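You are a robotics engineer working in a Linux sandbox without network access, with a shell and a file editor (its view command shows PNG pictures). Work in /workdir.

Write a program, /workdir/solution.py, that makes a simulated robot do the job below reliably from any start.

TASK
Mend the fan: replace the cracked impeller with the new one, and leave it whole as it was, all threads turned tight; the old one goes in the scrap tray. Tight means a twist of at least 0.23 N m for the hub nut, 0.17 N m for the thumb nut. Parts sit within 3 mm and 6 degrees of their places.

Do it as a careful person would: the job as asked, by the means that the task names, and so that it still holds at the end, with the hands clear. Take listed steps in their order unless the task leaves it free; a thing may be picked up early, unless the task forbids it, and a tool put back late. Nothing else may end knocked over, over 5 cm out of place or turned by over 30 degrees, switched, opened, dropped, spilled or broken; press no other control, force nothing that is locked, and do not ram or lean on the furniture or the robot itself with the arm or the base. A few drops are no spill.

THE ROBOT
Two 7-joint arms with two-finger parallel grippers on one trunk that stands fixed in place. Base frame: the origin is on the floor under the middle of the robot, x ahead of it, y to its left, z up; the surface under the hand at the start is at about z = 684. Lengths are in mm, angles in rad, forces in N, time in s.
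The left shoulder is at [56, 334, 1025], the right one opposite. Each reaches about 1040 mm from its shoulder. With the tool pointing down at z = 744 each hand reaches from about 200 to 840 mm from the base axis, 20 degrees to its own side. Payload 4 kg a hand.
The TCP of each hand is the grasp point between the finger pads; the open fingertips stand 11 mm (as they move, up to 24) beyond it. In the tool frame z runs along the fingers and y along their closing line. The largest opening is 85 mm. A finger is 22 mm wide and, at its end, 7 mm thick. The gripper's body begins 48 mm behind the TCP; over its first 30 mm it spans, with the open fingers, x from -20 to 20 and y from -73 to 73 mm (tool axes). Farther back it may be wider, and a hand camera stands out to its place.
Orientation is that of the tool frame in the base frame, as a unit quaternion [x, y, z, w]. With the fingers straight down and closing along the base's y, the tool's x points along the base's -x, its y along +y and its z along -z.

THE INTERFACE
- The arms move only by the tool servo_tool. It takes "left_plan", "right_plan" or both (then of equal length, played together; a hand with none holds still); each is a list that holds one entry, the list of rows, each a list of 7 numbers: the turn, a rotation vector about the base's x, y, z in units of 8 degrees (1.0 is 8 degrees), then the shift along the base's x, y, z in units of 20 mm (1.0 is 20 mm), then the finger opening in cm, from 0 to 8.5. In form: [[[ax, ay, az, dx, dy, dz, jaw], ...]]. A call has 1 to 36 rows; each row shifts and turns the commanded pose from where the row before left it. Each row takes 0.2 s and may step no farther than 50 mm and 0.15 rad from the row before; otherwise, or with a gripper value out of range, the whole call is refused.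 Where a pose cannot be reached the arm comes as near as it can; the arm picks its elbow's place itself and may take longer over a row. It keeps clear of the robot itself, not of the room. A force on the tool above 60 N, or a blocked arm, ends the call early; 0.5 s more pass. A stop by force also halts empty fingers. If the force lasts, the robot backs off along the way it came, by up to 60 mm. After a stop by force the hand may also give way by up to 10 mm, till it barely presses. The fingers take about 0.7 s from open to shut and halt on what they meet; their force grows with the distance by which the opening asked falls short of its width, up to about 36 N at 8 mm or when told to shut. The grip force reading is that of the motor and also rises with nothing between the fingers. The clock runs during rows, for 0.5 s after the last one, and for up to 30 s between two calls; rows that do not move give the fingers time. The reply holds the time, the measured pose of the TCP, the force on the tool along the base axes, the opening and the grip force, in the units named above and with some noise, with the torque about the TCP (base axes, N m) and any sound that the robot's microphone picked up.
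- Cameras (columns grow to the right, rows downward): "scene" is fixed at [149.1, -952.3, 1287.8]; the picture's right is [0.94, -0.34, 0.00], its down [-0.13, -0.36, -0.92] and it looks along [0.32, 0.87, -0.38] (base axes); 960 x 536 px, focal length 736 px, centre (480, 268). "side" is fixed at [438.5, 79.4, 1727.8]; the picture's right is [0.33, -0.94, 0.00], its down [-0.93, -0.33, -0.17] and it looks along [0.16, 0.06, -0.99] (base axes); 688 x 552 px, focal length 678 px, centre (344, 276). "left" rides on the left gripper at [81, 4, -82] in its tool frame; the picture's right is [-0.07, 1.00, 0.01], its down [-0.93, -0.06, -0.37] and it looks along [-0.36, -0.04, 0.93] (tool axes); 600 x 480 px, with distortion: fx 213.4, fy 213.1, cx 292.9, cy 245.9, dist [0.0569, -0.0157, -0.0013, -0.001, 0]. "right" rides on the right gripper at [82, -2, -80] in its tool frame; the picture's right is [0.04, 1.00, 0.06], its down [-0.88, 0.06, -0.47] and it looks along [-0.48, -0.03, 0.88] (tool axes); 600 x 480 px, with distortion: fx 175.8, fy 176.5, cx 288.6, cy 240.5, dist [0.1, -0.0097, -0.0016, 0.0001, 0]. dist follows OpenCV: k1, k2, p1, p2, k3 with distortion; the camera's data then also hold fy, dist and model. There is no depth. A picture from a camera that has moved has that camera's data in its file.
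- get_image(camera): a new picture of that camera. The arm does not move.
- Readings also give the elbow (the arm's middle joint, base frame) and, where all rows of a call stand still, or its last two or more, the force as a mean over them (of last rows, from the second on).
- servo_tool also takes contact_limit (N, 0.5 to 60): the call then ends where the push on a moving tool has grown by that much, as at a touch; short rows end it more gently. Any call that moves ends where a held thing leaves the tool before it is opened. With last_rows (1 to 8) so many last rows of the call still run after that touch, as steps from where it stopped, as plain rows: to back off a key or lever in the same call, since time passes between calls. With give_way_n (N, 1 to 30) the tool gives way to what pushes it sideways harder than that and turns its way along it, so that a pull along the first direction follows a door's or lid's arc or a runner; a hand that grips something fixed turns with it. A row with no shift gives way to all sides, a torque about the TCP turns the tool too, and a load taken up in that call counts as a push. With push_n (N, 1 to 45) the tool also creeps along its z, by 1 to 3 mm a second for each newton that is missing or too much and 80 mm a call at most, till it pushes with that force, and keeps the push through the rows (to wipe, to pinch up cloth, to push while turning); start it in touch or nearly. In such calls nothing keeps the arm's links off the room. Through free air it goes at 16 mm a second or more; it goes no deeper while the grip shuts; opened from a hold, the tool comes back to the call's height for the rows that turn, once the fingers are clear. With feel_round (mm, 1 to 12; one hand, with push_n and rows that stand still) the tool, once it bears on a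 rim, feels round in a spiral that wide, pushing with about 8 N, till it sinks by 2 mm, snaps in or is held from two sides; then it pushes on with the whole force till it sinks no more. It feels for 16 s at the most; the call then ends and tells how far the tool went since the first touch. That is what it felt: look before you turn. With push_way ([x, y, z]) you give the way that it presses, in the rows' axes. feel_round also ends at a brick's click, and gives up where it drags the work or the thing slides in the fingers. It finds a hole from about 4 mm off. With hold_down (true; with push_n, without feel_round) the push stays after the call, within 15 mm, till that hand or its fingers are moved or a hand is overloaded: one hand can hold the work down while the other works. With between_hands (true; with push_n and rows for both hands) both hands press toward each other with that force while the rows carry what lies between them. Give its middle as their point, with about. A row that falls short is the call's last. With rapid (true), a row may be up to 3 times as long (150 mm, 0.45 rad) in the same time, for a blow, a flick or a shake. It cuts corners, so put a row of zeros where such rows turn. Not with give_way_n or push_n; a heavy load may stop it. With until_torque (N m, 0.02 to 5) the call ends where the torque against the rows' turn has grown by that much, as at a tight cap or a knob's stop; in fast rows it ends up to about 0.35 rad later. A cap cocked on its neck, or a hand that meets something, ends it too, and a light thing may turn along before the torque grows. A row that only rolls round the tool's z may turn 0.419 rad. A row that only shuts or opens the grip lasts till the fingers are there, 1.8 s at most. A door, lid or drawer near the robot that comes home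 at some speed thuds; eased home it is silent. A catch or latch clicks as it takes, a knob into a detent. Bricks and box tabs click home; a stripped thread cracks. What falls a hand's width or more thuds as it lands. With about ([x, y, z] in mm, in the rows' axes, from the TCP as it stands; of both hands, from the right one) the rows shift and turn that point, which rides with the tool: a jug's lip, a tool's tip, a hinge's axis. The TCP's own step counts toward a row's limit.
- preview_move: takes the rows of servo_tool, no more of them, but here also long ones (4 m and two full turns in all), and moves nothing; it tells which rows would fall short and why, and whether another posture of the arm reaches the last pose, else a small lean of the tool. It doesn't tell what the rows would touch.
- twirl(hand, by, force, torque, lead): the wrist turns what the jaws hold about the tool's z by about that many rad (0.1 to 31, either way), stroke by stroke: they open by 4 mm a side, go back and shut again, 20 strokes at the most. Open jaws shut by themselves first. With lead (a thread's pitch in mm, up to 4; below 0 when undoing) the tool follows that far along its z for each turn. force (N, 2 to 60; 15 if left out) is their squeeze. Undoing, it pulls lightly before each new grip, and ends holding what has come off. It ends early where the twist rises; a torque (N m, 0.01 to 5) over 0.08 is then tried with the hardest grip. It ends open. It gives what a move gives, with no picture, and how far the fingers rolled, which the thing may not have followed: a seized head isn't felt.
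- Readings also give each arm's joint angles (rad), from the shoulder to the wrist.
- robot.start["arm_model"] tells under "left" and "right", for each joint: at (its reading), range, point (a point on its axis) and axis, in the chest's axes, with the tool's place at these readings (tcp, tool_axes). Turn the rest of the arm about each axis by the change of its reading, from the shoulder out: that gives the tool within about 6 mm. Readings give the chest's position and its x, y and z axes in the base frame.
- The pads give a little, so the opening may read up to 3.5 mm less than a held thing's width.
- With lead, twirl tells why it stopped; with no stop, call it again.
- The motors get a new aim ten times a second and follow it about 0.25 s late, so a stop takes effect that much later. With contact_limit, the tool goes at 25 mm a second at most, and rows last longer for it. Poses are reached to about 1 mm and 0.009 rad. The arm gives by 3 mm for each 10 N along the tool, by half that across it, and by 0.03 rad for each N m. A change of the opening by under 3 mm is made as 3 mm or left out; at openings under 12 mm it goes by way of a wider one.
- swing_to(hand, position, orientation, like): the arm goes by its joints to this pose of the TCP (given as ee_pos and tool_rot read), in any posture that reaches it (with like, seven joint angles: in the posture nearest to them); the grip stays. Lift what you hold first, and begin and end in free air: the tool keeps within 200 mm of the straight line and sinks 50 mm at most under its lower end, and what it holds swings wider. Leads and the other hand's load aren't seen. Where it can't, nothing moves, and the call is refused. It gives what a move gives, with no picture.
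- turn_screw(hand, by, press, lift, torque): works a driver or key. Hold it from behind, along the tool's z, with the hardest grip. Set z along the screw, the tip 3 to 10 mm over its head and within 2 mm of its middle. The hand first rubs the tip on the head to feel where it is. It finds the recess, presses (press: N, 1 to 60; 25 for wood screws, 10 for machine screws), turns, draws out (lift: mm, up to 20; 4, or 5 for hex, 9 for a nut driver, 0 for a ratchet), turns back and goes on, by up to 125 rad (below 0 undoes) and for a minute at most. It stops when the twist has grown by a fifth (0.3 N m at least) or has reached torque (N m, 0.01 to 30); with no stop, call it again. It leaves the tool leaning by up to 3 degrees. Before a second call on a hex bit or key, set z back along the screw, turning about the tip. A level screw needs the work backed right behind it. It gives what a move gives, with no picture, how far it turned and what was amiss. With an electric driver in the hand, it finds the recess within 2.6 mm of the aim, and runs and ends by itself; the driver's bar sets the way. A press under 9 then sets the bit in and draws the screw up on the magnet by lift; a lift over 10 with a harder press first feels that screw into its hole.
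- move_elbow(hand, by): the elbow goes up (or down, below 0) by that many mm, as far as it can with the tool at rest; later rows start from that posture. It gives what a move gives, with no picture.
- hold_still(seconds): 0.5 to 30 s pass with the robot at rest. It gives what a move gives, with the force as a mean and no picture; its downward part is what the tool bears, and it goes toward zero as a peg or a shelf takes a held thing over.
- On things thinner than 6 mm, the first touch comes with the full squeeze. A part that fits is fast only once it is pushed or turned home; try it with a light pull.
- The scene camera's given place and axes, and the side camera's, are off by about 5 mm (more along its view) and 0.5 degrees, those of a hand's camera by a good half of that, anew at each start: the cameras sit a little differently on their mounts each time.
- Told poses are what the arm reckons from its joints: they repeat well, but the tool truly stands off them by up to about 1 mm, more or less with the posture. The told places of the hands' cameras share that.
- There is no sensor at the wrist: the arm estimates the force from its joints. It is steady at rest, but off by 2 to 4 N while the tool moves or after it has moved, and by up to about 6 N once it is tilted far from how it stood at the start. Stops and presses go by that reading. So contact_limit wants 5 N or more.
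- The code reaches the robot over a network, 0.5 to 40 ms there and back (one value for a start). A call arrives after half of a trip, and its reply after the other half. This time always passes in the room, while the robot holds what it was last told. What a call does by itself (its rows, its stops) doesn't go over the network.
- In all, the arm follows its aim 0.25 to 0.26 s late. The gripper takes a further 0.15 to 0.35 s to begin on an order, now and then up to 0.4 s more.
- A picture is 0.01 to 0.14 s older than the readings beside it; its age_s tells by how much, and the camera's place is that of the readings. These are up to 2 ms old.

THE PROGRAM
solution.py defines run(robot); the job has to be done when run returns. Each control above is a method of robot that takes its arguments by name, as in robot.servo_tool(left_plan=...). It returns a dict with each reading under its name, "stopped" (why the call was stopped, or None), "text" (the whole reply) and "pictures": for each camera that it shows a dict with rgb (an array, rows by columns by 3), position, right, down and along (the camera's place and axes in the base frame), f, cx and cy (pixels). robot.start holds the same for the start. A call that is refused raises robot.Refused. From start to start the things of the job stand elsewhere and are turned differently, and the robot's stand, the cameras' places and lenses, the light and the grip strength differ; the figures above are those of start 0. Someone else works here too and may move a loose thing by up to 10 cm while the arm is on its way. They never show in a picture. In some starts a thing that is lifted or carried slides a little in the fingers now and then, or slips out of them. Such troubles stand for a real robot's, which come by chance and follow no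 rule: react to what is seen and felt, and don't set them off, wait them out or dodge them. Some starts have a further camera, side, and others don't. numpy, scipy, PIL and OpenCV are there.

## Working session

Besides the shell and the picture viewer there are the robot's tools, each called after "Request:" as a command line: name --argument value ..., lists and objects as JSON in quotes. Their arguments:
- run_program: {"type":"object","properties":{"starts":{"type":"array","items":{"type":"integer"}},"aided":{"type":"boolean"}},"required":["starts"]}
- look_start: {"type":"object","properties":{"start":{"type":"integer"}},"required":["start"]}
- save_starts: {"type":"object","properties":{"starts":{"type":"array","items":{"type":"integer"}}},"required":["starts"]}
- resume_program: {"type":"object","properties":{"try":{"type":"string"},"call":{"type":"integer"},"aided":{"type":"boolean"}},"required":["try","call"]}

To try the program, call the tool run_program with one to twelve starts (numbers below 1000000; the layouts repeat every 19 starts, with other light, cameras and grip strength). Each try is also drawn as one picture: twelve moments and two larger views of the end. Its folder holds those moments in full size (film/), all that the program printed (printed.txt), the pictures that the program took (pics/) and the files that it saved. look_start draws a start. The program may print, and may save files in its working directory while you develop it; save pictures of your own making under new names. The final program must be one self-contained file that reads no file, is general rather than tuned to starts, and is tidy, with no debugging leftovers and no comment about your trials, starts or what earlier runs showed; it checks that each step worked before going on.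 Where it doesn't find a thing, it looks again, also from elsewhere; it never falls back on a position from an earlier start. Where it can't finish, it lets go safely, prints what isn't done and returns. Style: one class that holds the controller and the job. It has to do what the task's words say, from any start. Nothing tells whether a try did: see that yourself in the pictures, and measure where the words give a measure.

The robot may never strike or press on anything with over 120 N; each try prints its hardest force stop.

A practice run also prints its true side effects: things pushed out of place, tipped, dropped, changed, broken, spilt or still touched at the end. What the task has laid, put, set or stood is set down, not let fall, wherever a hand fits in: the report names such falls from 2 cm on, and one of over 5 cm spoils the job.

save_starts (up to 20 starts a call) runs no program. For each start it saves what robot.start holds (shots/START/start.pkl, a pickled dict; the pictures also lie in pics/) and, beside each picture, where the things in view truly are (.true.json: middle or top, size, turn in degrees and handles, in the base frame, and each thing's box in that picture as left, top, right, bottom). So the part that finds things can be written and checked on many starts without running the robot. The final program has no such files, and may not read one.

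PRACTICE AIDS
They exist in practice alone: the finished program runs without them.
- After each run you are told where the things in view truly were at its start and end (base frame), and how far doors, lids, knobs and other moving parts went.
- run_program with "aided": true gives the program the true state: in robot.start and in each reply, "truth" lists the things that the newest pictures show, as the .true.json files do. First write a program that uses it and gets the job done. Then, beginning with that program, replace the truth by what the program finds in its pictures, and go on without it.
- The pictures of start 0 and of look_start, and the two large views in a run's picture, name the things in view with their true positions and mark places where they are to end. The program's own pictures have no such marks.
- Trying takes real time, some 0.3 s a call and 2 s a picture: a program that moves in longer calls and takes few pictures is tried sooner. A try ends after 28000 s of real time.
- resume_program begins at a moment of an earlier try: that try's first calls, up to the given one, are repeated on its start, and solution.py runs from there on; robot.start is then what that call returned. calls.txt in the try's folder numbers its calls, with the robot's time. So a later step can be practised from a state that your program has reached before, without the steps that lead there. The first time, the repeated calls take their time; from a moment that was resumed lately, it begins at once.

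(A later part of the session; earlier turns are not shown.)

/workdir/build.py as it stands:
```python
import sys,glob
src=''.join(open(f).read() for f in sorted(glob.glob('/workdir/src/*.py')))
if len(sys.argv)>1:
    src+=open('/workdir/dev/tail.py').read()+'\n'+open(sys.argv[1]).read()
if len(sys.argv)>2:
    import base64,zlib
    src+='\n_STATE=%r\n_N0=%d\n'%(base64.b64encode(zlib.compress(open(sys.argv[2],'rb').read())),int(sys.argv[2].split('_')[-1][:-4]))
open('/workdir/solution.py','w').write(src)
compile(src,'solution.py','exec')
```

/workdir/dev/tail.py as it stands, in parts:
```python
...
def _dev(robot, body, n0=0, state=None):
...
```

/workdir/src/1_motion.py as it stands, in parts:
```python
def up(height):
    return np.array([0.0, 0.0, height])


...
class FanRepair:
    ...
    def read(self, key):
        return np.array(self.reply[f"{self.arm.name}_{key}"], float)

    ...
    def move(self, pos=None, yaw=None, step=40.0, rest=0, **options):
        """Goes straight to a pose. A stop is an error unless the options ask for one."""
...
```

```bash
cd /workdir; grep -n "pick" -A9 runs/012_start42/log.txt | head -32; tail -1 runs/012_start42/log.txt; grep -v "^      " runs/012_start37/log.txt | grep -v "free_spot\|^< pinpoint\|^> locate\|^> pinpoint"
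```

```text
54:> pick [front disc]  #38
55-      #39 72s l servo [390.3 -47.5 992.7] yaw 130.8 F [-0.5  0.5 -0.8] Mz -0.16 w 41.2 0.0 j7 -0.005  
56-      #40 74s l servo [638.6   4.5 992.7] yaw 150.3 F [-0.1  0.9  1.2] Mz -0.1 w 41.2 0.0 j7 0.021  
57-      #41 74s l servo [638.3   4.5 982.7] yaw 150.3 F [-0.2  0.6  0.2] Mz -0.15 w 41.2 0.2 j7 0.023  
58-      #42 75s l servo [638.3   4.5 982.3] yaw 150.3 F [-0.1  0.6 -0.2] Mz -0.16 w 41.2 0.0 j7 0.023  
59-      #43 76s l servo [639.    3.4 982.2] yaw 150.8 F [-0.1  0.7 -0.3] Mz -0.05 w 41.2 0.0 j7 0.012  
60-      #44 79s l servo [638.9   3.6 960.4] yaw 150.8 F [-0.4  0.  -0.4] Mz -0.09 w 41.2 0.1 j7 0.014 {'contact_limit': 6.0} 
61-      #45 80s l servo [638.8   3.4 960.7] yaw 150.8 F [-0.7 -0.8  0. ] Mz -0.11 w 28.7 81.5 j7 0.014  
62-      #46 82s l servo [638.9   3.4 960.7] yaw 150.8 F [ -2.7   0.5 -15.1] Mz -0.07 w 28.7 81.7 j7 0.014  
63:!! pick RuntimeError('the front disc did not come up')
64-!! take_off RuntimeError('the front disc did not come up')
65-> recover []  #46
66-      #47 84s l servo [638.9   3.3 961. ] yaw 150.8 F [-0.3 -0.2 -0.5] Mz -0.19 w 37.1 0.0 j7 0.014  
67-      #48 85s l servo [ 637.     3.9 1003. ] yaw 150.8 F [-1.2  0.9  0. ] Mz -0.19 w 37.7 0.1 j7 0.009  
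68-> take_off [front disc]  #48
69-> checked_spot [front disc,[left]]  #48
70-> free_spot [front disc,[left]]  #48
71-< free_spot [ 440.  -112.   802.9]
72-      #49 87s l servo [389.8 -47.  992.2] yaw 130.6 F [ 0.2  1.2 -0.2] Mz -0.09 w 37.7 0.1 j7 -0.014  
--
77:> pick [front disc]  #52
78-      #53 91s l servo [389.9 -47.2 992.8] yaw 130.7 F [-0.4  0.8 -0.2] Mz -0.13 w 40.9 0.3 j7 -0.016  
79-      #54 93s l servo [638.2   4.2 992.4] yaw 150.3 F [-1.1  0.4  0.4] Mz -0.06 w 40.9 0.0 j7 0.016  
80-      #55 94s l servo [637.7   4.7 983.2] yaw 150.2 F [-0.6  0.   0.4] Mz -0.22 w 40.9 0.0 j7 0.017  
81-      #56 94s l servo [637.7   4.9 982.4] yaw 150.2 F [-0.7  0.1  0.1] Mz -0.19 w 40.9 0.0 j7 0.017  
82-      #57 95s l servo [639.4   3.1 982.5] yaw 150.7 F [-0.7  1.2 -0.4] Mz -0.17 w 40.9 0.1 j7 0.007  
83-      #58 96s l servo [638.2   3.6 982.3] yaw 150.7 F [-0.7  0.8 -1. ] Mz -0.15 w 40.9 0.0 j7 0.007  
84-      #59 97s l servo [639.3   3.3 982.4] yaw 150.7 F [-0.7  0.8 -0.9] Mz -0.14 w 40.9 0.1 j7 0.007  
85-      #60 100s l servo [639.    3.5 960.4] yaw 150.7 F [-0.6  2.7 -0.9] Mz -0.02 w 40.9 0.1 j7 0.009 {'contact_limit': 6.0} 
86-      #61 101s l servo [638.9   3.4 960.7] yaw 150.7 F [-0.5  2.4 -0.3] Mz -0.02 w 28.7 81.5 j7 0.009  
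--
88:!! pick RuntimeError('the front disc did not come up')
END table 802.9370621035954 wide 1.0882440163375395 tall 1.2086330935251803 fan [638.9   3.4 802.9] trim [[-1.2, -0.72, 0.79, -0.12, -0.05, -0.03], [0.0, 0.0, 0.0, 0.0, 0.0, 0.0]]
> take_stock []  #0
> find_fan [[view,view,view,view]]  #10
< find_fan [[ 460.1 -130.   750.7],76.940]
> feel_height [[ 459.3 -131.1  777.8],14]  #23
< feel_height 775.337
> feel_height [[300.  -32.  647.1],30]  #27
< feel_height 657.137
  vote blue [504.1  29.5 657.1] 0.81
> take_off [front disc]  #33
> checked_spot [front disc,[right]]  #33
< checked_spot [296.   16.  657.1]
> pick [front disc]  #37
> set_down [[296.   16.  657.1]]  #46
> measure_studs []  #52
  vote brass [ 451.1 -197.3  719. ] 0.97
  CMP thumb nut [ 451.1 -197.2  719. ] err [ 0.1 -0.2  0. ] yaw 0.0 -97.0 tilt 0
  vote brass [467.4 -64.8 719. ] 0.97
  CMP thumb nut [467.4 -64.5 719. ] err [ 0.4 -0.5  0. ] yaw 0.0 -97.0 tilt 0
> take_off [thumb nut]  #62
> checked_spot [thumb nut,[right]]  #62
< checked_spot [ 436.  -316.   657.1]
> unscrew [thumb nut]  #65
> set_down [[ 436.  -316.   657.1]]  #105
> take_off [thumb nut]  #111
> checked_spot [thumb nut,[right]]  #111
< checked_spot [ 384.  -300.   657.1]
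> unscrew [thumb nut]  #115
> set_down [[ 384.  -300.   657.1]]  #155
> take_off [guard]  #161
> checked_spot [guard,[right]]  #161
< checked_spot [424.  164.  657.1]
> pick [guard]  #165
> set_down [[424.  164.  657.1]]  #174
> take_off [hub nut]  #180
> checked_spot [hub nut,[right]]  #180
< checked_spot [ 492.  -316.   657.1]
> unscrew [hub nut]  #184
> set_down [[ 492.  -316.   657.1]]  #224
> scrap [cracked impeller]  #230
> pick [cracked impeller]  #230
  CMP scrap tray [ 347.3 -427.1  657.1] err [ 2.3 -1.1  0.1] yaw 0.0 -40.0 tilt 0
> set_down [[ 347.3 -427.1  660.3],tray]  #242
> put_on [new impeller]  #247
> pick [new impeller]  #247
  vote blue [505.6  28.  657.1] 0.71
  CMP new impeller [504.9  27.9 657.1] err [-0.1  0.9  0.1] yaw -115.6 -177.0 tilt 0
> insert [3.253,695.970]  #262
> screw_on [hub nut]  #274
> start_thread [hub nut]  #274
> pick [hub nut]  #274
  vote red [ 490.1 -318.2  657.1] 0.98
  CMP hub nut [ 489.9 -318.3  657.1] err [-0.1 -0.3  0.1] yaw 43.2 -119.0 tilt 0
> insert [6.504,724.221]  #286
> feel_height [[ 459.3 -130.8  732.6],9]  #326
< feel_height 732.537
> put_on [guard]  #332
> pick [guard]  #332
  vote grey [423.  163.6 657.1] 0.73
  CMP guard [422.9 162.7 657.1] err [-0.1 -0.3  0.1] yaw -69.9 -70.0 tilt 0
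> insert [3.602,715.717]  #345
> screw_on [thumb nut]  #353
> start_thread [thumb nut]  #353
> pick [thumb nut]  #353
  vote brass [ 435.4 -317.2  657.1] 0.98
  CMP thumb nut [ 435.5 -317.   657.1] err [-0.5  0.   0.1] yaw 149.2 -112.0 tilt 0
> insert [6.369,725.166]  #364
> feel_height [[ 451.1 -197.2  731.9],9]  #405
< feel_height 732.037
> screw_on [thumb nut]  #411
> start_thread [thumb nut]  #411
> pick [thumb nut]  #411
  vote brass [ 382.1 -302.   657.1] 0.98
  CMP thumb nut [ 382.1 -301.9  657.1] err [0.1 0.1 0.1] yaw 137.5 -124.0 tilt 0
> insert [6.619,725.166]  #425
> feel_height [[467.4 -64.5 731.9],9]  #469
< feel_height 732.137
> put_on [front disc]  #475
> pick [front disc]  #475
  vote white [295.2  14.  657.1] 0.97
  CMP front disc [295.9  14.7 657.1] err [-0.1 -0.3  0.1] yaw -68.1 -67.0 tilt 0
> insert [3.608,706.112]  #494
> press_home [front disc]  #505
> feel_height [[ 459.3 -130.8  775.3],12]  #505
< feel_height 776.237
> feel_height [[ 459.3 -130.8  775.3],12]  #513
< feel_height 775.037
END table 657.1370621035954 wide 1.0147381700627098 tall 0.9448441247002393 fan [ 459.3 -130.8  657.1] trim [[0.0, 0.0, 0.0, 0.0, 0.0, 0.0], [-0.06, -0.16, 0.89, 0.07, -0.29, -0.05]]
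```

View /workdir/runs/012_start37/film.png

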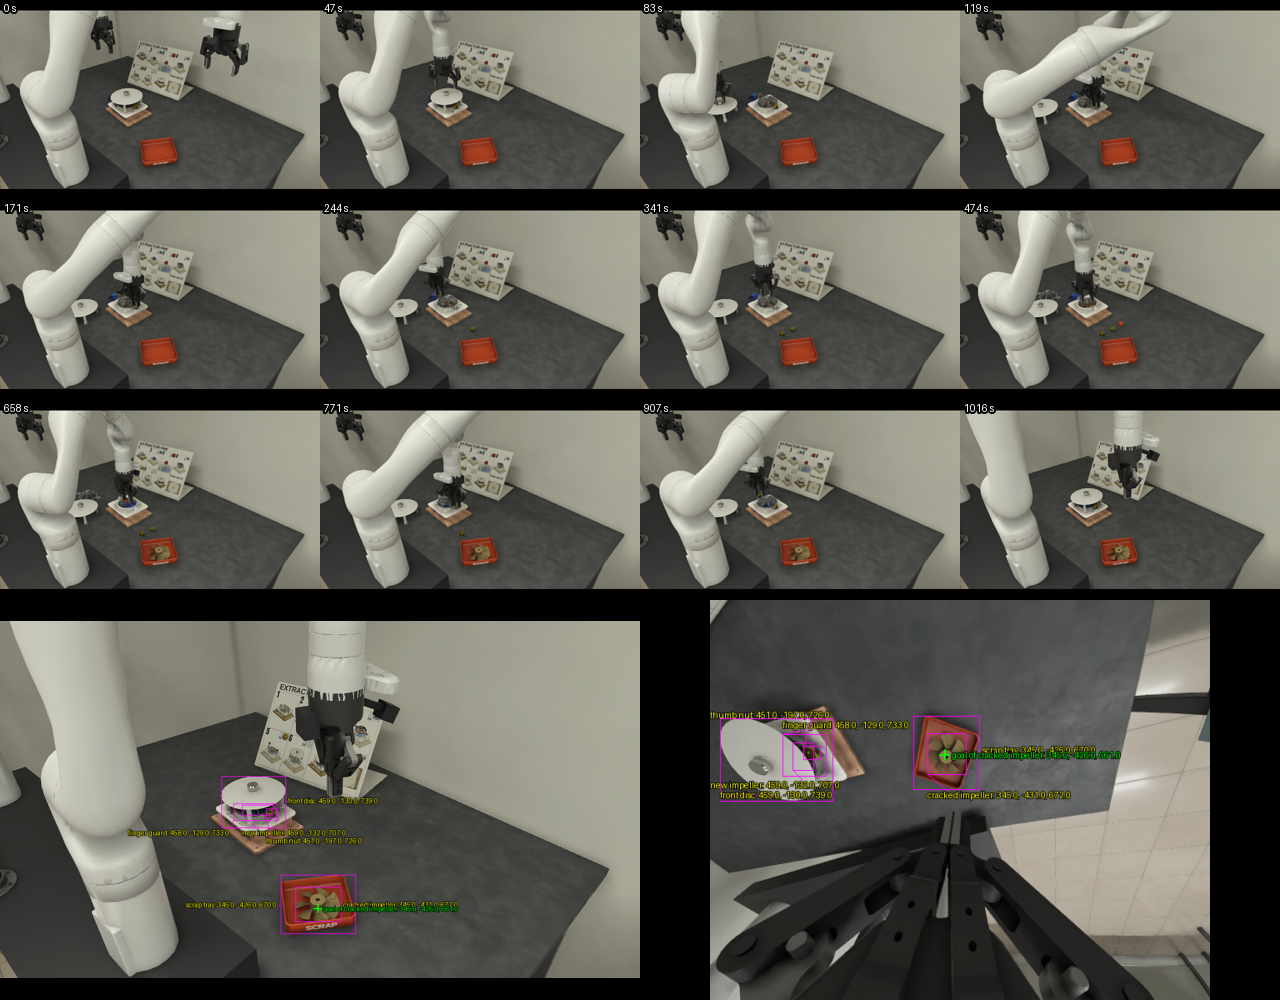

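```bash
cd /workdir && cat > dev/lg.py <<'E'
import sys,re
run=sys.argv[1]; R=[tuple(map(int,a.split('-'))) for a in sys.argv[2:]]; n=0
for l in open(f'/workdir/runs/{run}/log.txt'):
    m=re.match(r'\s+#(\d+)',l)
    if m: n=int(m.group(1))
    if any(a<=n<=b for a,b in R) and not l.startswith(('> free_spot','< free_spot','< pinpoint','> locate')):
        l=re.sub(r' +',' ',l.strip()).replace('servo ','').replace("'contact_limit'",'cl').replace('[ ','[').replace(' ]',']').replace('; the commanded pose is now the measured one','')
        print(l[:260])
E
python3 dev/lg.py 012_start37 42-52 68-78 96-111 262-332 492-521
```

```text
#42 72s r [459.6 -130.5 804.6] yaw -153.2 F [-0.2 -1.1 0.2] Mz 0.02 w 38.4 0.0 j7 -0.37
#43 73s r [459.2 -131.4 804.4] yaw -153.7 F [-0.8 -0.4 0.2] Mz -0.13 w 38.4 0.1 j7 -0.375
#44 76s r [459. -131.5 786.] yaw -153.7 F [-1.8 -0.8 1.1] Mz 0.05 w 38.4 0.1 j7 -0.391 {cl: 6.0}
#45 77s r [458.8 -131.1 786.2] yaw -153.7 F [-2.3 0.3 2.4] Mz 0.1 w 27.2 95.5 j7 -0.391
#46 79s r [459. -131.7 801.9] yaw -153.7 F [-0.9 -1.2 -0.5] Mz -0.11 w 27.2 95.5 j7 -0.375 heard: pop
> set_down [[296. 16. 657.1]] #46
#47 80s r [458.7 -131.3 848.6] yaw -153.7 F [-0.4 0.3 -1.1] Mz -0.2 w 27.2 95.8 j7 -0.33
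#48 82s r [295.5 15. 848.7] yaw -124.6 F [-0.8 -1.1 -0.3] Mz 0.11 w 27.2 96.0 j7 -0.438
#49 83s r [295.5 14.4 754.7] yaw -124.2 F [-1.3 -1.3 0.1] Mz 0.14 w 27.2 96.2 j7 -0.548
#50 86s r [296.5 15.1 740.9] yaw -124.2 F [-1.5 -0.8 0.1] Mz -0.15 w 27.2 95.6 j7 -0.564 {cl: 6.0} TOUCH
#51 88s r [295.9 14.2 741.3] yaw -124.2 F [-1.8 -0.8 0.4] Mz -0.08 w 39.7 0.1 j7 -0.565
#52 88s r [296.1 14.5 761.] yaw -124.2 F [-1. -0.2 0.4] Mz -0.14 w 39.2 0.1 j7 -0.538
> measure_studs [] #52
#68 109s r [451.5 -198.5 759.8] yaw 32.6 F [-1.1 -1.5 1.6] Mz -0.06 w 32.8 0.0 j7 -2.449
#69 110s r [450.6 -197.3 759.3] yaw 32.6 F [-1.1 -1.6 1.4] Mz 0.02 w 32.8 0.1 j7 -2.452
#70 111s r [451. -197.2 759.6] yaw 32.6 F [-1.2 -1.7 1.2] Mz -0.02 w 32.8 0.4 j7 -2.452
#71 113s r [451.5 -197.5 745.8] yaw 32.6 F [0.4 -1. -0.2] Mz 0.17 w 32.8 0.1 j7 -2.435 {cl: 6.0}
#72 114s r [451. -196.9 746.6] yaw 32.6 F [-0.7 1.6 -0.2] Mz 0.03 w 22.1 95.2 j7 -2.435
#73 119s r [451.7 -197. 747.5] yaw 4.8 F [-3.2 0.3 3.2] Mz -0.07 w 22.1 95.8 j7 1.775
#74 120s r [452. -199. 746.6] yaw 4.9 F [-0.2 -1.4 1.] Mz -0.08 w 29.6 0.1 j7 1.773
#75 125s r [451.7 -198.7 747.1] yaw 32.2 F [-1.6 -0.7 1.4] Mz 0.01 w 29.6 0.1 j7 -2.009
#76 126s r [450.1 -197.2 746.8] yaw 32.9 F [-1.7 -0.9 2.3] Mz -0.11 w 29.6 0.2 j7 -2.004
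#77 127s r [451.5 -197.2 746.7] yaw 32.9 F [-2. -1.8 2.1] Mz -0.16 w 29.6 0.5 j7 -2.005
#78 128s r [451.2 -196.7 746.9] yaw 32.4 F [-3.2 0.1 2.9] Mz -0.27 w 22.1 96.5 j7 -2.014
#96 177s r [451.3 -198.4 751.8] yaw 32.2 F [0.2 0. 0.6] Mz -0.06 w 30.4 0.0 j7 -1.937
#97 178s r [451.3 -197.2 751.1] yaw 32.6 F [-0.2 -0.5 0.7] Mz -0.14 w 30.4 0.1 j7 -1.934
#98 179s r [451.1 -196.9 751.2] yaw 32.6 F [-1.1 0.4 0.7] Mz -0.14 w 21.6 95.4 j7 -1.934
#99 184s r [452. -196.8 752.6] yaw 5.2 F [0.6 2.5 -7.1] Mz -0.19 w 21.6 96.1 j7 1.906
#100 185s r [451.1 -199.3 752.9] yaw 5.2 F [1.3 0.5 -0.1] Mz -0.08 w 30.4 0.6 j7 1.908
#101 190s r [451.2 -198.4 752.7] yaw 32.2 F [-0.9 -1.4 0.8] Mz 0.01 w 30.4 0.1 j7 -1.937
#102 190s r [451.1 -197.3 752.8] yaw 32.5 F [-0.9 -0.8 0.9] Mz -0.11 w 30.4 0.1 j7 -1.936
#103 192s r [450.9 -196.9 753.] yaw 32.6 F [-1.5 0.4 1.1] Mz -0.12 w 22.1 95.7 j7 -1.936
#104 196s r [451.7 -197.8 755.9] yaw 5.2 F [-0.8 0.1 -0.3] Mz -0.03 w 22.1 95.9 j7 1.909
#105 197s r [451.3 -197.6 763.2] yaw 5.0 F [-0.3 1.1 -0.4] Mz -0.3 w 22.1 95.9 j7 1.92
> set_down [[436. -316. 657.1]] #105
#106 198s r [451.3 -198. 790.7] yaw 4.9 F [-0.7 0.1 0.1] Mz -0.18 w 22.1 95.7 j7 1.969
#107 203s r [435.2 -317.2 790.5] yaw -178.2 F [-1.2 0.6 0.5] Mz 0.02 w 22.1 96.0 j7 -0.321
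#108 205s r [434.7 -317.2 697.6] yaw -178.2 F [-1.9 -0.3 -0.5] Mz -0.01 w 22.1 95.2 j7 -0.391
#109 207s r [435.4 -317.2 686.3] yaw -178.2 F [-2. 0.2 1.3] Mz 0.15 w 22.1 95.7 j7 -0.394 {cl: 6.0} TOUCH
#110 209s r [435.4 -317.1 686.3] yaw -178.2 F [-2. 0.2 1.1] Mz 0.14 w 32.3 0.2 j7 -0.394
#111 210s r [435. -317.8 706.3] yaw -178.2 F [-1.2 -1.7 0.3] Mz -0.18 w 32.3 0.3 j7 -0.382
> take_off [thumb nut] #111
> checked_spot [thumb nut,[right]] #111
#262 512s r [504.6 28.1 708.5] yaw -140.8 F [-0.7 0.3 0.5] Mz -0.14 w 29.1 95.9 j7 -0.232
> insert [3.253,695.970] #262
#263 514s r [504.1 28.5 783.6] yaw -140.8 F [-0.4 0.4 0.6] Mz -0.03 w 29.1 95.9 j7 -0.208
#264 516s r [456.7 -133.9 782.9] yaw -175.0 F [-1. 0.9 0.7] Mz -0.18 w 29.1 95.6 j7 -0.539
#265 517s r [456.9 -133.8 779.7] yaw -175.0 F [-0.9 0.2 0.1] Mz 0.08 w 29.1 95.7 j7 -0.541
#266 518s r [456.9 -133.6 769.9] yaw -175.0 F [-0.5 0.1 -0.1] Mz 0.17 w 29.1 95.6 j7 -0.545 {cl: 6.0}
#267 519s r [457. -133.5 770.2] yaw -175.0 F [-0.4 0.1 -0.2] Mz 0.17 w 29.1 95.7 j7 -0.545
#268 520s r [458.5 -131.2 770.1] yaw -173.7 F [-0.1 0.3 -0.1] Mz 0.07 w 29.1 95.8 j7 -0.531
#269 521s r [459. -130.6 770.4] yaw -173.7 F [-0.1 0.6 0.] Mz 0.0 w 29.1 95.8 j7 -0.532
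#270 525s r [459.2 -130.8 746.6] yaw -173.8 F [-0.6 -0.4 1.2] Mz 0.13 w 29.1 96.3 j7 -0.538 {cl: 6.0} TOUCH
#271 532s r [458.6 -131.4 734.6] yaw -173.6 F [-1. 0.3 1.] Mz 0.06 w 29.1 95.9 j7 -0.531 {'push_n': 8, 'feel_round': 4} the right tool went since the first touch: [-0.6, -0.8, -11.8]|stopped in row 3 (right hand): it sank and bears again, or is held from two s
#272 534s r [458.8 -131.1 734.5] yaw -173.7 F [-0.9 -0.3 1.] Mz 0.01 w 29.1 95.3 j7 -0.539 {cl: 6.0} TOUCH
#273 535s r [458.9 -131.1 734.6] yaw -173.7 F [-0.3 -0.7 0.4] Mz 0.02 w 40.8 0.2 j7 -0.539
#274 536s r [458.9 -131.8 754.1] yaw -173.6 F [-1.9 -0.1 0.8] Mz -0.18 w 40.3 0.0 j7 -0.529
> screw_on [hub nut] #274
> start_thread [hub nut] #274
> pick [hub nut] #274
> pinpoint [hub nut,[490.1 -318.2 657.1]] #274
#275 537s r [459.1 -131.4 769.1] yaw -173.7 F [-1.4 -0.7 0.7] Mz -0.16 w 40.3 0.3 j7 -0.524
#276 539s r [412.7 -317.4 769.] yaw -178.3 F [0.2 -0.6 0.3] Mz 0.0 w 40.3 0.1 j7 -0.239
#277 540s r [412.4 -317.1 728.3] yaw -178.3 F [-1.1 -0.1 0.5] Mz 0.02 w 40.3 0.0 j7 -0.262
#278 541s r [412.4 -317. 728.7] yaw -178.3 F [-1.1 -0.1 0.6] Mz -0.02 w 84.8 0.0 j7 -0.262
#279 PIC
vote red [490.1 -318.2 657.1] 0.98
CMP hub nut [489.9 -318.3 657.1] err [-0.1 -0.3 0.1] yaw 43.2 -119.0 tilt 0
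#280 543s r [490.6 -318. 721.5] yaw -178.3 F [-1.6 -0.6 0.3] Mz -0.1 w 33.9 0.4 j7 -0.218
#281 544s r [490.9 -318. 700.4] yaw -178.3 F [-1.9 -1.4 2.4] Mz 0.08 w 33.9 0.1 j7 -0.225
#282 544s r [490.5 -318.2 700.4] yaw -178.3 F [-1.5 -1.4 2.5] Mz 0.05 w 33.9 0.1 j7 -0.225
#283 545s r [490.1 -318.7 700.3] yaw -178.7 F [-1.1 -1. 2.5] Mz 0.15 w 33.9 0.7 j7 -0.23
#284 548s r [490. -318.9 682.6] yaw -178.7 F [-0.5 0.5 1.6] Mz 0.05 w 33.9 0.1 j7 -0.234 {cl: 6.0}
#285 549s r [490. -318.9 682.7] yaw -178.7 F [-0.5 0.6 1.7] Mz 0.05 w 22.7 96.0 j7 -0.234
#286 550s r [489.9 -318.3 695.3] yaw -178.7 F [-0.2 -0.8 0.3] Mz -0.26 w 22.7 95.1 j7 -0.23
> insert [6.504,724.221] #286
#287 551s r [489.8 -319.2 770.2] yaw -178.7 F [-1.8 0.1 -0.4] Mz -0.02 w 22.7 95.8 j7 -0.229
#288 556s r [458.5 -131.4 769.9] yaw 12.7 F [-1.1 -1.3 0.3] Mz -0.08 w 22.7 95.7 j7 2.028
#289 557s r [459. -131.1 766.9] yaw 12.6 F [-1.3 -0.4 -0.2] Mz 0.12 w 22.7 95.9 j7 2.023
#290 559s r [458.7 -131.5 756.7] yaw 12.6 F [-0.5 0.3 1.] Mz 0.13 w 22.7 95.0 j7 2.009 {cl: 6.0}
#291 560s r [458.9 -131.5 757.1] yaw 12.5 F [-0.7 0.1 1.] Mz 0.13 w 22.7 95.9 j7 2.009
#292 560s r [460. -130.8 757.5] yaw 12.5 F [-0.4 0.1 0.8] Mz 0.01 w 22.7 95.6 j7 2.011
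#293 561s r [458.6 -130.4 757.2] yaw 13.0 F [-1. -0.1 0.5] Mz -0.06 w 22.7 95.7 j7 2.016
#294 562s r [459.2 -131.2 756.7] yaw 12.5 F [-1.2 0.1 0.3] Mz 0.03 w 22.7 95.8 j7 2.011
#295 564s r [460. -130.7 748.9] yaw 12.5 F [1.3 1. 0.1] Mz 0.07 w 22.7 95.5 j7 1.995 {cl: 6.0} TOUCH
#296 569s r [459.2 -130.5 747.9] yaw 40.2 F [-2.1 -1.6 4.3] Mz 0.13 w 22.7 96.0 j7 -1.972 {'until_torque': 0.4}
#297 570s r [459.2 -130.5 748.] yaw 40.1 F [0.8 0.5 -8.2] Mz 0.1 w 22.7 95.7 j7 -1.976
#298 571s r [458.4 -131.2 750.] yaw 40.6 F [-1.7 -2. 0.5] Mz 0.04 w 31.2 0.2 j7 -1.969
#299 576s r [459.1 -131.5 750.4] yaw 12.6 F [0.2 0.4 0.3] Mz -0.09 w 31.2 0.0 j7 1.97
#300 577s r [458.8 -130.8 750.3] yaw 12.6 F [-0.7 2.1 0.1] Mz -0.15 w 23.2 16.8 j7 1.97
#301 584s r [458.6 -131.3 749.2] yaw 40.2 F [-2. 0.2 1.7] Mz 0.01 w 23.2 16.8 j7 -1.969 {'until_torque': 0.3}
#302 585s r [458.6 -131.4 749.2] yaw 40.4 F [-1. 0.6 -0.5] Mz 0.01 w 31.2 0.2 j7 -1.969
#303 590s r [458.9 -131.4 748.3] yaw 12.7 F [-0.5 -1.4 1.5] Mz -0.04 w 31.2 0.1 j7 1.972
#304 592s r [458.7 -130.9 748.4] yaw 12.7 F [-0.4 -0.1 1.5] Mz -0.12 w 22.7 24.3 j7 1.972
#305 598s r [458.3 -131.5 747.6] yaw 40.2 F [-2.9 -2.6 1.4] Mz 0.01 w 22.7 25.2 j7 -1.974 {'until_torque': 0.3}
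#306 600s r [459.1 -131.5 747.9] yaw 40.2 F [-1.7 0.8 0.5] Mz 0.0 w 30.7 0.1 j7 -1.976
#307 604s r [459.2 -131.4 748.7] yaw 12.7 F [-0.8 -0.1 0.7] Mz 0.0 w 30.7 0.1 j7 1.97
#308 605s r [458.8 -130.9 748.3] yaw 12.6 F [-1.5 0.1 0.7] Mz -0.07 w 22.7 24.7 j7 1.969
#309 610s r [458.4 -131.4 747.3] yaw 40.1 F [-1.5 -0.4 2.9] Mz -0.09 w 22.7 24.5 j7 -1.963 {'until_torque': 0.3}
#310 611s r [458.7 -131.7 746.3] yaw 40.2 F [0. -0.4 0.5] Mz -0.02 w 30.7 0.0 j7 -1.97
#311 616s r [459.5 -131.3 746.5] yaw 12.6 F [-2. 0.3 1.1] Mz -0.04 w 30.7 0.0 j7 1.972
#312 617s r [459. -130.9 746.5] yaw 12.6 F [-1.2 0.3 0.6] Mz -0.07 w 22.7 24.1 j7 1.963
#313 622s r [458.6 -131.2 745.5] yaw 40.2 F [-3.9 -0.4 1.2] Mz -0.06 w 22.7 24.2 j7 -1.96 {'until_torque': 0.3}
#314 624s r [458.7 -131.1 745.5] yaw 40.2 F [-1.5 0.3 1.] Mz 0.0 w 30.7 0.0 j7 -1.97
#315 628s r [458.9 -130.9 746.] yaw 12.6 F [-0.7 0.2 0.5] Mz -0.04 w 30.7 0.1 j7 1.962
#316 630s r [458.7 -130.9 745.9] yaw 12.6 F [-0.6 0.2 1.] Mz -0.03 w 22.7 24.8 j7 1.962
#317 634s r [458.4 -131.4 744.7] yaw 40.4 F [-2. -1.6 1.6] Mz -0.14 w 22.7 23.7 j7 -1.96 {'until_torque': 0.3}
#318 636s r [459.1 -130.8 744.8] yaw 40.5 F [-1.2 -0.3 -0.3] Mz -0.05 w 30.7 0.1 j7 -1.962
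#319 640s r [459.5 -131.4 745.3] yaw 12.9 F [0.1 0.2 -0.5] Mz 0.0 w 30.7 0.5 j7 1.967
#320 642s r [459. -130.8 744.8] yaw 12.9 F [0.8 -0.2 -0.4] Mz -0.1 w 22.7 25.1 j7 1.965
#321 644s r [459. -131.1 744.4] yaw -132.4 F [-1.4 -0.3 0.9] Mz -0.21 w 22.7 24.6 j7 0.22 {'until_torque': 0.3} stopped in row 8 (right hand): the torque grew by the amount asked
#322 645s r [460. -130.3 745.3] yaw -132.2 F [-0.1 -0.9 0.8] Mz -0.15 w 30.7 0.0 j7 0.222
#323 646s r [459.9 -130.4 745.3] yaw -153.2 F [-2. 0.3 1.1] Mz -0.11 w 30.7 0.0 j7 -0.028
#324 658s r twirl [460.2 -130.6 745.4] yaw -172.7 F [-1.4 -0.1 0.3] Mz -0.11 w 34.4 0.1 j7 -0.26 {'by': 6.0, 'force': 20, 'torque': 0.34, 'lead': 1.1} fingers rolled: 0.175|strokes: 2|stopped: the twist at the wrist rose to the torque asked for
#325 660s r [459.2 -131.5 744.3] yaw -172.7 F [-1.2 0. 0.2] Mz 0.02 w 31.2 0.1 j7 -0.26
#326 660s r [458.8 -130.6 744.7] yaw -153.2 F [-0.1 0. -0.3] Mz -0.06 w 31.2 0.0 j7 -0.031
> feel_height [[459.3 -130.8 732.6],9] #326
#327 661s r [459. -130.3 771.6] yaw -153.5 F [-1.7 0. -0.8] Mz -0.16 w 31.2 0.5 j7 -0.033
#328 662s r [459.1 -130.1 771.2] yaw -153.4 F [-1.7 0. -0.4] Mz -0.15 w 31.2 0.3 j7 -0.033
#329 663s r [458.8 -130.7 765.5] yaw -153.4 F [-0.8 0.5 0.1] Mz 0.03 w 31.2 0.0 j7 -0.033
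#330 664s r [458.8 -130.7 765.6] yaw -153.5 F [-0.8 0.6 0.] Mz 0.02 w 0.0 72.8 j7 -0.033
#331 666s r [458.8 -130.8 756.5] yaw -153.4 F [-1.9 0.4 1.2] Mz 0.06 w 0.0 71.6 j7 -0.035 {cl: 6.0} TOUCH
#332 667s r [458.9 -130.9 768.7] yaw -153.5 F [-1.7 0.2 -0.6] Mz -0.26 w 0.0 72.3 j7 -0.033
< feel_height 732.537
> put_on [guard] #332
> pick [guard] #332
> pinpoint [guard,[423. 162.1 657.1]] #332
#492 978s r [296.5 14.5 740.2] yaw -124.3 F [-0.9 0.1 0.7] Mz 0.21 w 38.7 0.1 j7 -0.124 {cl: 6.0}
#493 980s r [296.5 14.5 740.2] yaw -124.3 F [-0.8 -0.4 0.1] Mz 0.1 w 27.2 96.0 j7 -0.124
#494 981s r [296.5 14.6 751.9] yaw -124.3 F [-0.6 -0.7 -1.3] Mz -0.16 w 27.2 95.9 j7 -0.122
> insert [3.608,706.112] #494
#495 982s r [296.5 14.3 847.1] yaw -124.3 F [-1. -0.9 -1.8] Mz 0.0 w 27.2 95.8 j7 -0.093
#496 984s r [460.3 -131.1 846.8] yaw -153.1 F [-0.7 -0.3 -0.7] Mz 0.05 w 27.2 95.7 j7 0.026
#497 985s r [460.3 -130.5 810.] yaw -153.1 F [-1.5 -0.7 0.2] Mz 0.22 w 27.2 95.2 j7 0.03
#498 987s r [460. -130.3 799.9] yaw -153.1 F [-1.4 0. -0.4] Mz 0.26 w 27.2 95.8 j7 0.03 {cl: 6.0}
#499 988s r [460. -130.3 799.8] yaw -153.1 F [-1.3 0. -0.4] Mz 0.24 w 27.2 95.5 j7 0.03
#500 988s r [459.1 -131. 800.4] yaw -153.1 F [-1.4 0.3 -0.6] Mz 0.12 w 27.2 95.7 j7 0.03
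#501 989s r [459.3 -130.9 800.1] yaw -153.7 F [-1.3 0.1 -0.5] Mz 0.09 w 27.2 95.7 j7 0.023
#502 990s r [460.1 -130.3 799.5] yaw -153.1 F [-1.4 0.7 -0.6] Mz 0.06 w 27.2 95.5 j7 0.03
#503 992s r [459.4 -130.7 786.2] yaw -153.3 F [-1.9 1. 1.3] Mz 0.06 w 27.2 95.9 j7 0.026 {cl: 6.0} TOUCH
#504 994s r [459.4 -130.7 786.2] yaw -153.3 F [-1.4 1.2 1.2] Mz 0.15 w 39.2 0.1 j7 0.026
#505 995s r [459.5 -130.4 806.6] yaw -153.3 F [-2.1 0.7 -0.9] Mz -0.21 w 39.2 0.1 j7 0.023
> press_home [front disc] #505
> feel_height [[459.3 -130.8 775.3],12] #505
#506 996s r [460. -129.9 813.1] yaw -153.3 F [-1.3 -0.2 -0.2] Mz -0.33 w 39.2 0.2 j7 0.023
#507 997s r [459.9 -129.9 813.] yaw -153.3 F [-1.3 -0.2 -0.1] Mz -0.33 w 39.7 0.1 j7 0.023
#508 997s r [459.9 -130.4 810.9] yaw -153.3 F [-1.1 0.4 0.2] Mz -0.07 w 39.2 0.0 j7 0.023
#509 999s r [459.8 -130.4 810.9] yaw -153.3 F [-1. 0.3 0.2] Mz -0.06 w 0.0 68.4 j7 0.023
#510 1001s r [459.8 -130.4 800.2] yaw -153.3 F [-0.8 -0.3 1.1] Mz 0.18 w 0.0 85.5 j7 0.023 {cl: 6.0} TOUCH
#511 1002s r [459.2 -130.6 812.] yaw -153.3 F [-1.2 -0.6 0.5] Mz -0.15 w 0.0 67.7 j7 0.021
< feel_height 776.237
#512 1005s r [459.2 -130.2 799.1] yaw -153.3 F [-1.9 0.4 3.6] Mz 0.03 w 0.0 85.6 j7 0.021 {cl: 28} heard: snap|TOUCH
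#513 1006s r [460.1 -130. 811.1] yaw -153.3 F [-0.7 0.7 0.4] Mz -0.16 w 0.0 67.9 j7 0.019
> feel_height [[459.3 -130.8 775.3],12] #513
#514 1007s r [459.8 -130.5 813.6] yaw -153.3 F [-0.8 -0.2 -0.3] Mz -0.14 w 0.0 67.7 j7 0.021
#515 1008s r [459.6 -130.6 813.5] yaw -153.3 F [-0.7 0. -0.4] Mz -0.14 w 0.0 67.5 j7 0.021
#516 1008s r [459.7 -130.5 811.2] yaw -153.3 F [-1. -0.6 -0.3] Mz 0.02 w 0.0 67.9 j7 0.021
#517 1009s r [459.8 -130.5 811.3] yaw -153.3 F [-1.2 -0.5 -0.2] Mz 0.02 w 0.0 67.5 j7 0.021
#518 1011s r [459.3 -130.9 799.] yaw -153.3 F [-1.5 1.1 1.4] Mz 0.08 w 0.0 85.2 j7 0.021 {cl: 6.0} TOUCH
#519 1012s r [459.9 -130.4 811.2] yaw -153.3 F [-1. 1.1 0.2] Mz -0.07 w 0.0 68.4 j7 0.019
< feel_height 775.037
#520 1013s r [459.8 -130.2 813.5] yaw -153.3 F [-1.3 1. 0.2] Mz -0.14 w 0.0 67.7 j7 0.019
#521 1016s r [341.4 -469.3 957.8] yaw 153.7 F [-0.8 -0.7 0.3] Mz 0.03 w 0.0 68.5 j7 0.073
END table 657.1370621035954 wide 1.0147381700627098 tall 0.9448441247002393 fan [459.3 -130.8 657.1] trim [[0.0, 0.0, 0.0, 0.0, 0.0, 0.0], [-0.06, -0.16, 0.89, 0.07, -0.29, -0.05]]
```

```bash
cd /workdir && grep -B1 '!! pick' runs/012_start42/log.txt | grep '#'; grep -h -B6 "pop" runs/002_start2/printed.txt | cut -c1-170; sed -n '44,47p' runs/012_start42/calls.txt
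cat > dev/x_pull.py <<'E'
def run(robot):
    def body(J):
        J.arm=J.arms[0]; J.arm.jaw=0.0; J.arm.lean=np.zeros(3)
        for i in range(14):
            z=J.read('ee_pos')[2]
            J.move(J.arm.aim+up(3),rest=1)
            print(i,J.read('ee_pos'),J.read('ft_force'),J.reply['left_joint angles'],'pop' in J.reply['text'])
            if J.read('ee_pos')[2]>z+2: break
    _dev(robot, body, 45)
E
python3 build.py dev/x_pull.py
```

```text
      #46 82s l servo [638.9   3.4 960.7] yaw 150.8 F [ -2.7   0.5 -15.1] Mz -0.07 w 28.7 81.7 j7 0.014  
      #62 103s l servo [639.    3.3 960.7] yaw 150.7 F [ -2.8   3.6 -15.4] Mz -0.01 w 28.7 81.3 j7 0.007  
      #76 123s l servo [639.1   3.1 961.2] yaw 150.7 F [ -2.9   1.9 -13.6] Mz -0.07 w 29.3 82.0 j7 0.002  
      #92 144s l servo [639.1   3.3 961. ] yaw 151.0 F [ -2.4   1.2 -14.4] Mz 0.02 w 28.7 81.2 j7 -0.005  
move->[537.  30. 983.] t 22.9 [537.4, 29.3, 983.0] [ 0.   -0.34 -0.11] F [0.7, -0.8, -0.6] M [0.32, 0.17, 0.04] w 45.2 0.1 stop None ["left joints allow a turn about the 
move->[537.  30. 953.] t 24.5 [537.0, 30.3, 966.8] [-0.34  0.11 -0.11] F [0.5, -0.8, 1.5] M [0.23, 0.06, 0.09] w 45.2 0.2 stop stopped in row 1 (left hand): the force on 
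move->[537.   30.3 971.8] t 25.2 [537.1, 30.5, 972.1] [0.23 0.11 0.34] F [0.5, 0.1, 0.1] M [0.08, -0.03, 0.04] w 45.2 0.0 stop None ["left joints allow a turn about the t
grip t 27.0 [536.8, 30.3, 972.5] [0.   0.11 0.34] F [0.3, -0.3, 0.8] M [0.14, -0.06, 0.13] w 30.4 70.8 stop None ["left joints allow a turn about the tool's z of: [1.222,
move->[536.8  30.3 975.5] t 28.2 [536.8, 30.3, 972.5] [0.   0.11 0.23] F [-0.4, -0.2, -4.8] M [0.15, -0.06, 0.36] w 30.4 71.3 stop None ["left joints allow a turn about t
move->[536.8  30.3 975.5] t 29.3 [536.8, 30.2, 972.5] [0.11 0.   0.23] F [-0.5, 0.1, -13.2] M [-0.13, 0.07, 0.36] w 30.4 70.8 stop None ["left joints allow a turn about t
move->[536.8  30.2 975.5] t 30.4 [537.2, 30.3, 982.1] [ 0.23 -0.23 -0.57] F [0.0, 0.0, 2.0] M [0.36, 0.04, 0.22] w 30.4 70.2 stop None ["left joints allow a turn about th
44 78.7 s servo_tool
45 80.1 s servo_tool
46 82.0 s servo_tool
47 84.0 s servo_tool
```

Request:
resume_program --try "012_start42" --call 45 --aided true

```text
start 42: the program ran to its end; ended at 91 s after 11 calls; force stops 0; side effects: fan disc is still touched; picture: runs/013_start42/film.png
truly, at the start (base frame, mm): new impeller middle [436.0, 120.0, 818.0], turned -145.0 degrees; finger guard middle [639.0, 3.0, 900.0], turned -84.0 degrees; hub nut middle [639.0, 3.0, 891.0], turned -84.0 degrees; thumb nut middle [631.0, 74.0, 891.0], turned -84.0 degrees; thumb nut middle [646.0, -68.0, 891.0], turned -84.0 degrees; front disc middle [639.0, 3.0, 908.0], turned -84.0 degrees; cracked impeller middle [640.0, 3.0, 867.0], turned -84.0 degrees; scrap tray top [684.0, -240.0, 808.0], turned -89.0 degrees; scrap tray middle [684.0, -240.0, 820.0], turned -89.0 degrees
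truly, at the end (base frame, mm): new impeller middle [436.0, 120.0, 818.0], turned -145.0 degrees; finger guard middle [639.0, 3.0, 900.0], turned -84.0 degrees; hub nut middle [639.0, 3.0, 891.0], turned -84.0 degrees; thumb nut middle [631.0, 74.0, 891.0], turned -84.0 degrees; thumb nut middle [646.0, -68.0, 891.0], turned -84.0 degrees; front disc middle [639.0, 3.0, 908.0], turned -84.0 degrees; cracked impeller middle [640.0, 3.0, 867.0], turned -84.0 degrees; scrap tray top [684.0, -240.0, 808.0], turned -89.0 degrees; leaflet middle [911.0, 35.0, 953.0], turned -89.0 degrees; scrap tray middle [684.0, -240.0, 820.0], turned -89.0 degrees
0 [638.9   3.2 960.7] [-0.6 -0.3 -6.4] [0.529, 0.981, 0.063, 0.552, -0.049, 1.607, 0.014] False
1 [638.9   3.2 960.7] [ -2.   -0.2 -13.4] [0.529, 0.983, 0.063, 0.55, -0.049, 1.609, 0.014] False
2 [638.9   3.2 960.7] [ -2.6   0.6 -14.8] [0.529, 0.983, 0.063, 0.546, -0.049, 1.613, 0.014] False
3 [638.9   3.2 960.7] [ -2.9   0.4 -14.8] [0.529, 0.986, 0.063, 0.541, -0.049, 1.616, 0.014] False
4 [639.    3.2 960.7] [ -2.9   0.5 -14.9] [0.529, 0.99, 0.063, 0.536, -0.049, 1.621, 0.014] False
5 [639.    3.2 960.7] [ -3.    0.4 -15. ] [0.529, 0.993, 0.063, 0.527, -0.049, 1.628, 0.014] False
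6 [639.    3.2 960.7] [ -3.    0.3 -15. ] [0.529, 0.997, 0.063, 0.517, -0.049, 1.637, 0.012] False
7 [639.    3.2 960.7] [ -1.6  -0.6 -15.1] [0.529, 1.004, 0.063, 0.504, -0.049, 1.648, 0.012] False
8 [639.1   3.1 960.7] [ -1.1  -0.4 -15. ] [0.529, 1.011, 0.063, 0.49, -0.049, 1.66, 0.012] False
9 [639.1   3.1 960.7] [  0.   -1.3 -15.2] [0.527, 1.018, 0.063, 0.476, -0.049, 1.672, 0.012] False
st recent call last):
  File "solution.py", line 1009, in _dev
    body(J)
    ~~~~^^^
  File "solution.py", line 1019, in body
    J.move(J.arm.aim+up(3),rest=1)
    ~~~~~~^^^^^^^^^^^^^^^^^^^^^^^^
  File "solution.py", line 201, in move
    require(options or not stop, f"the {arm.name} arm was stopped: {stop}")
    ~~~~~~~^^^^^^^^^^^^^^^^^^^^^^^^^^^^^^^^^^^^^^^^^^^^^^^^^^^^^^^^^^^^^^^^
  File "solution.py", line 93, in require
    raise RuntimeError(complaint)
RuntimeError: the left arm was stopped: stopped in row 2 (left hand): the arm was blocked; the commanded pose is now the measured one
```

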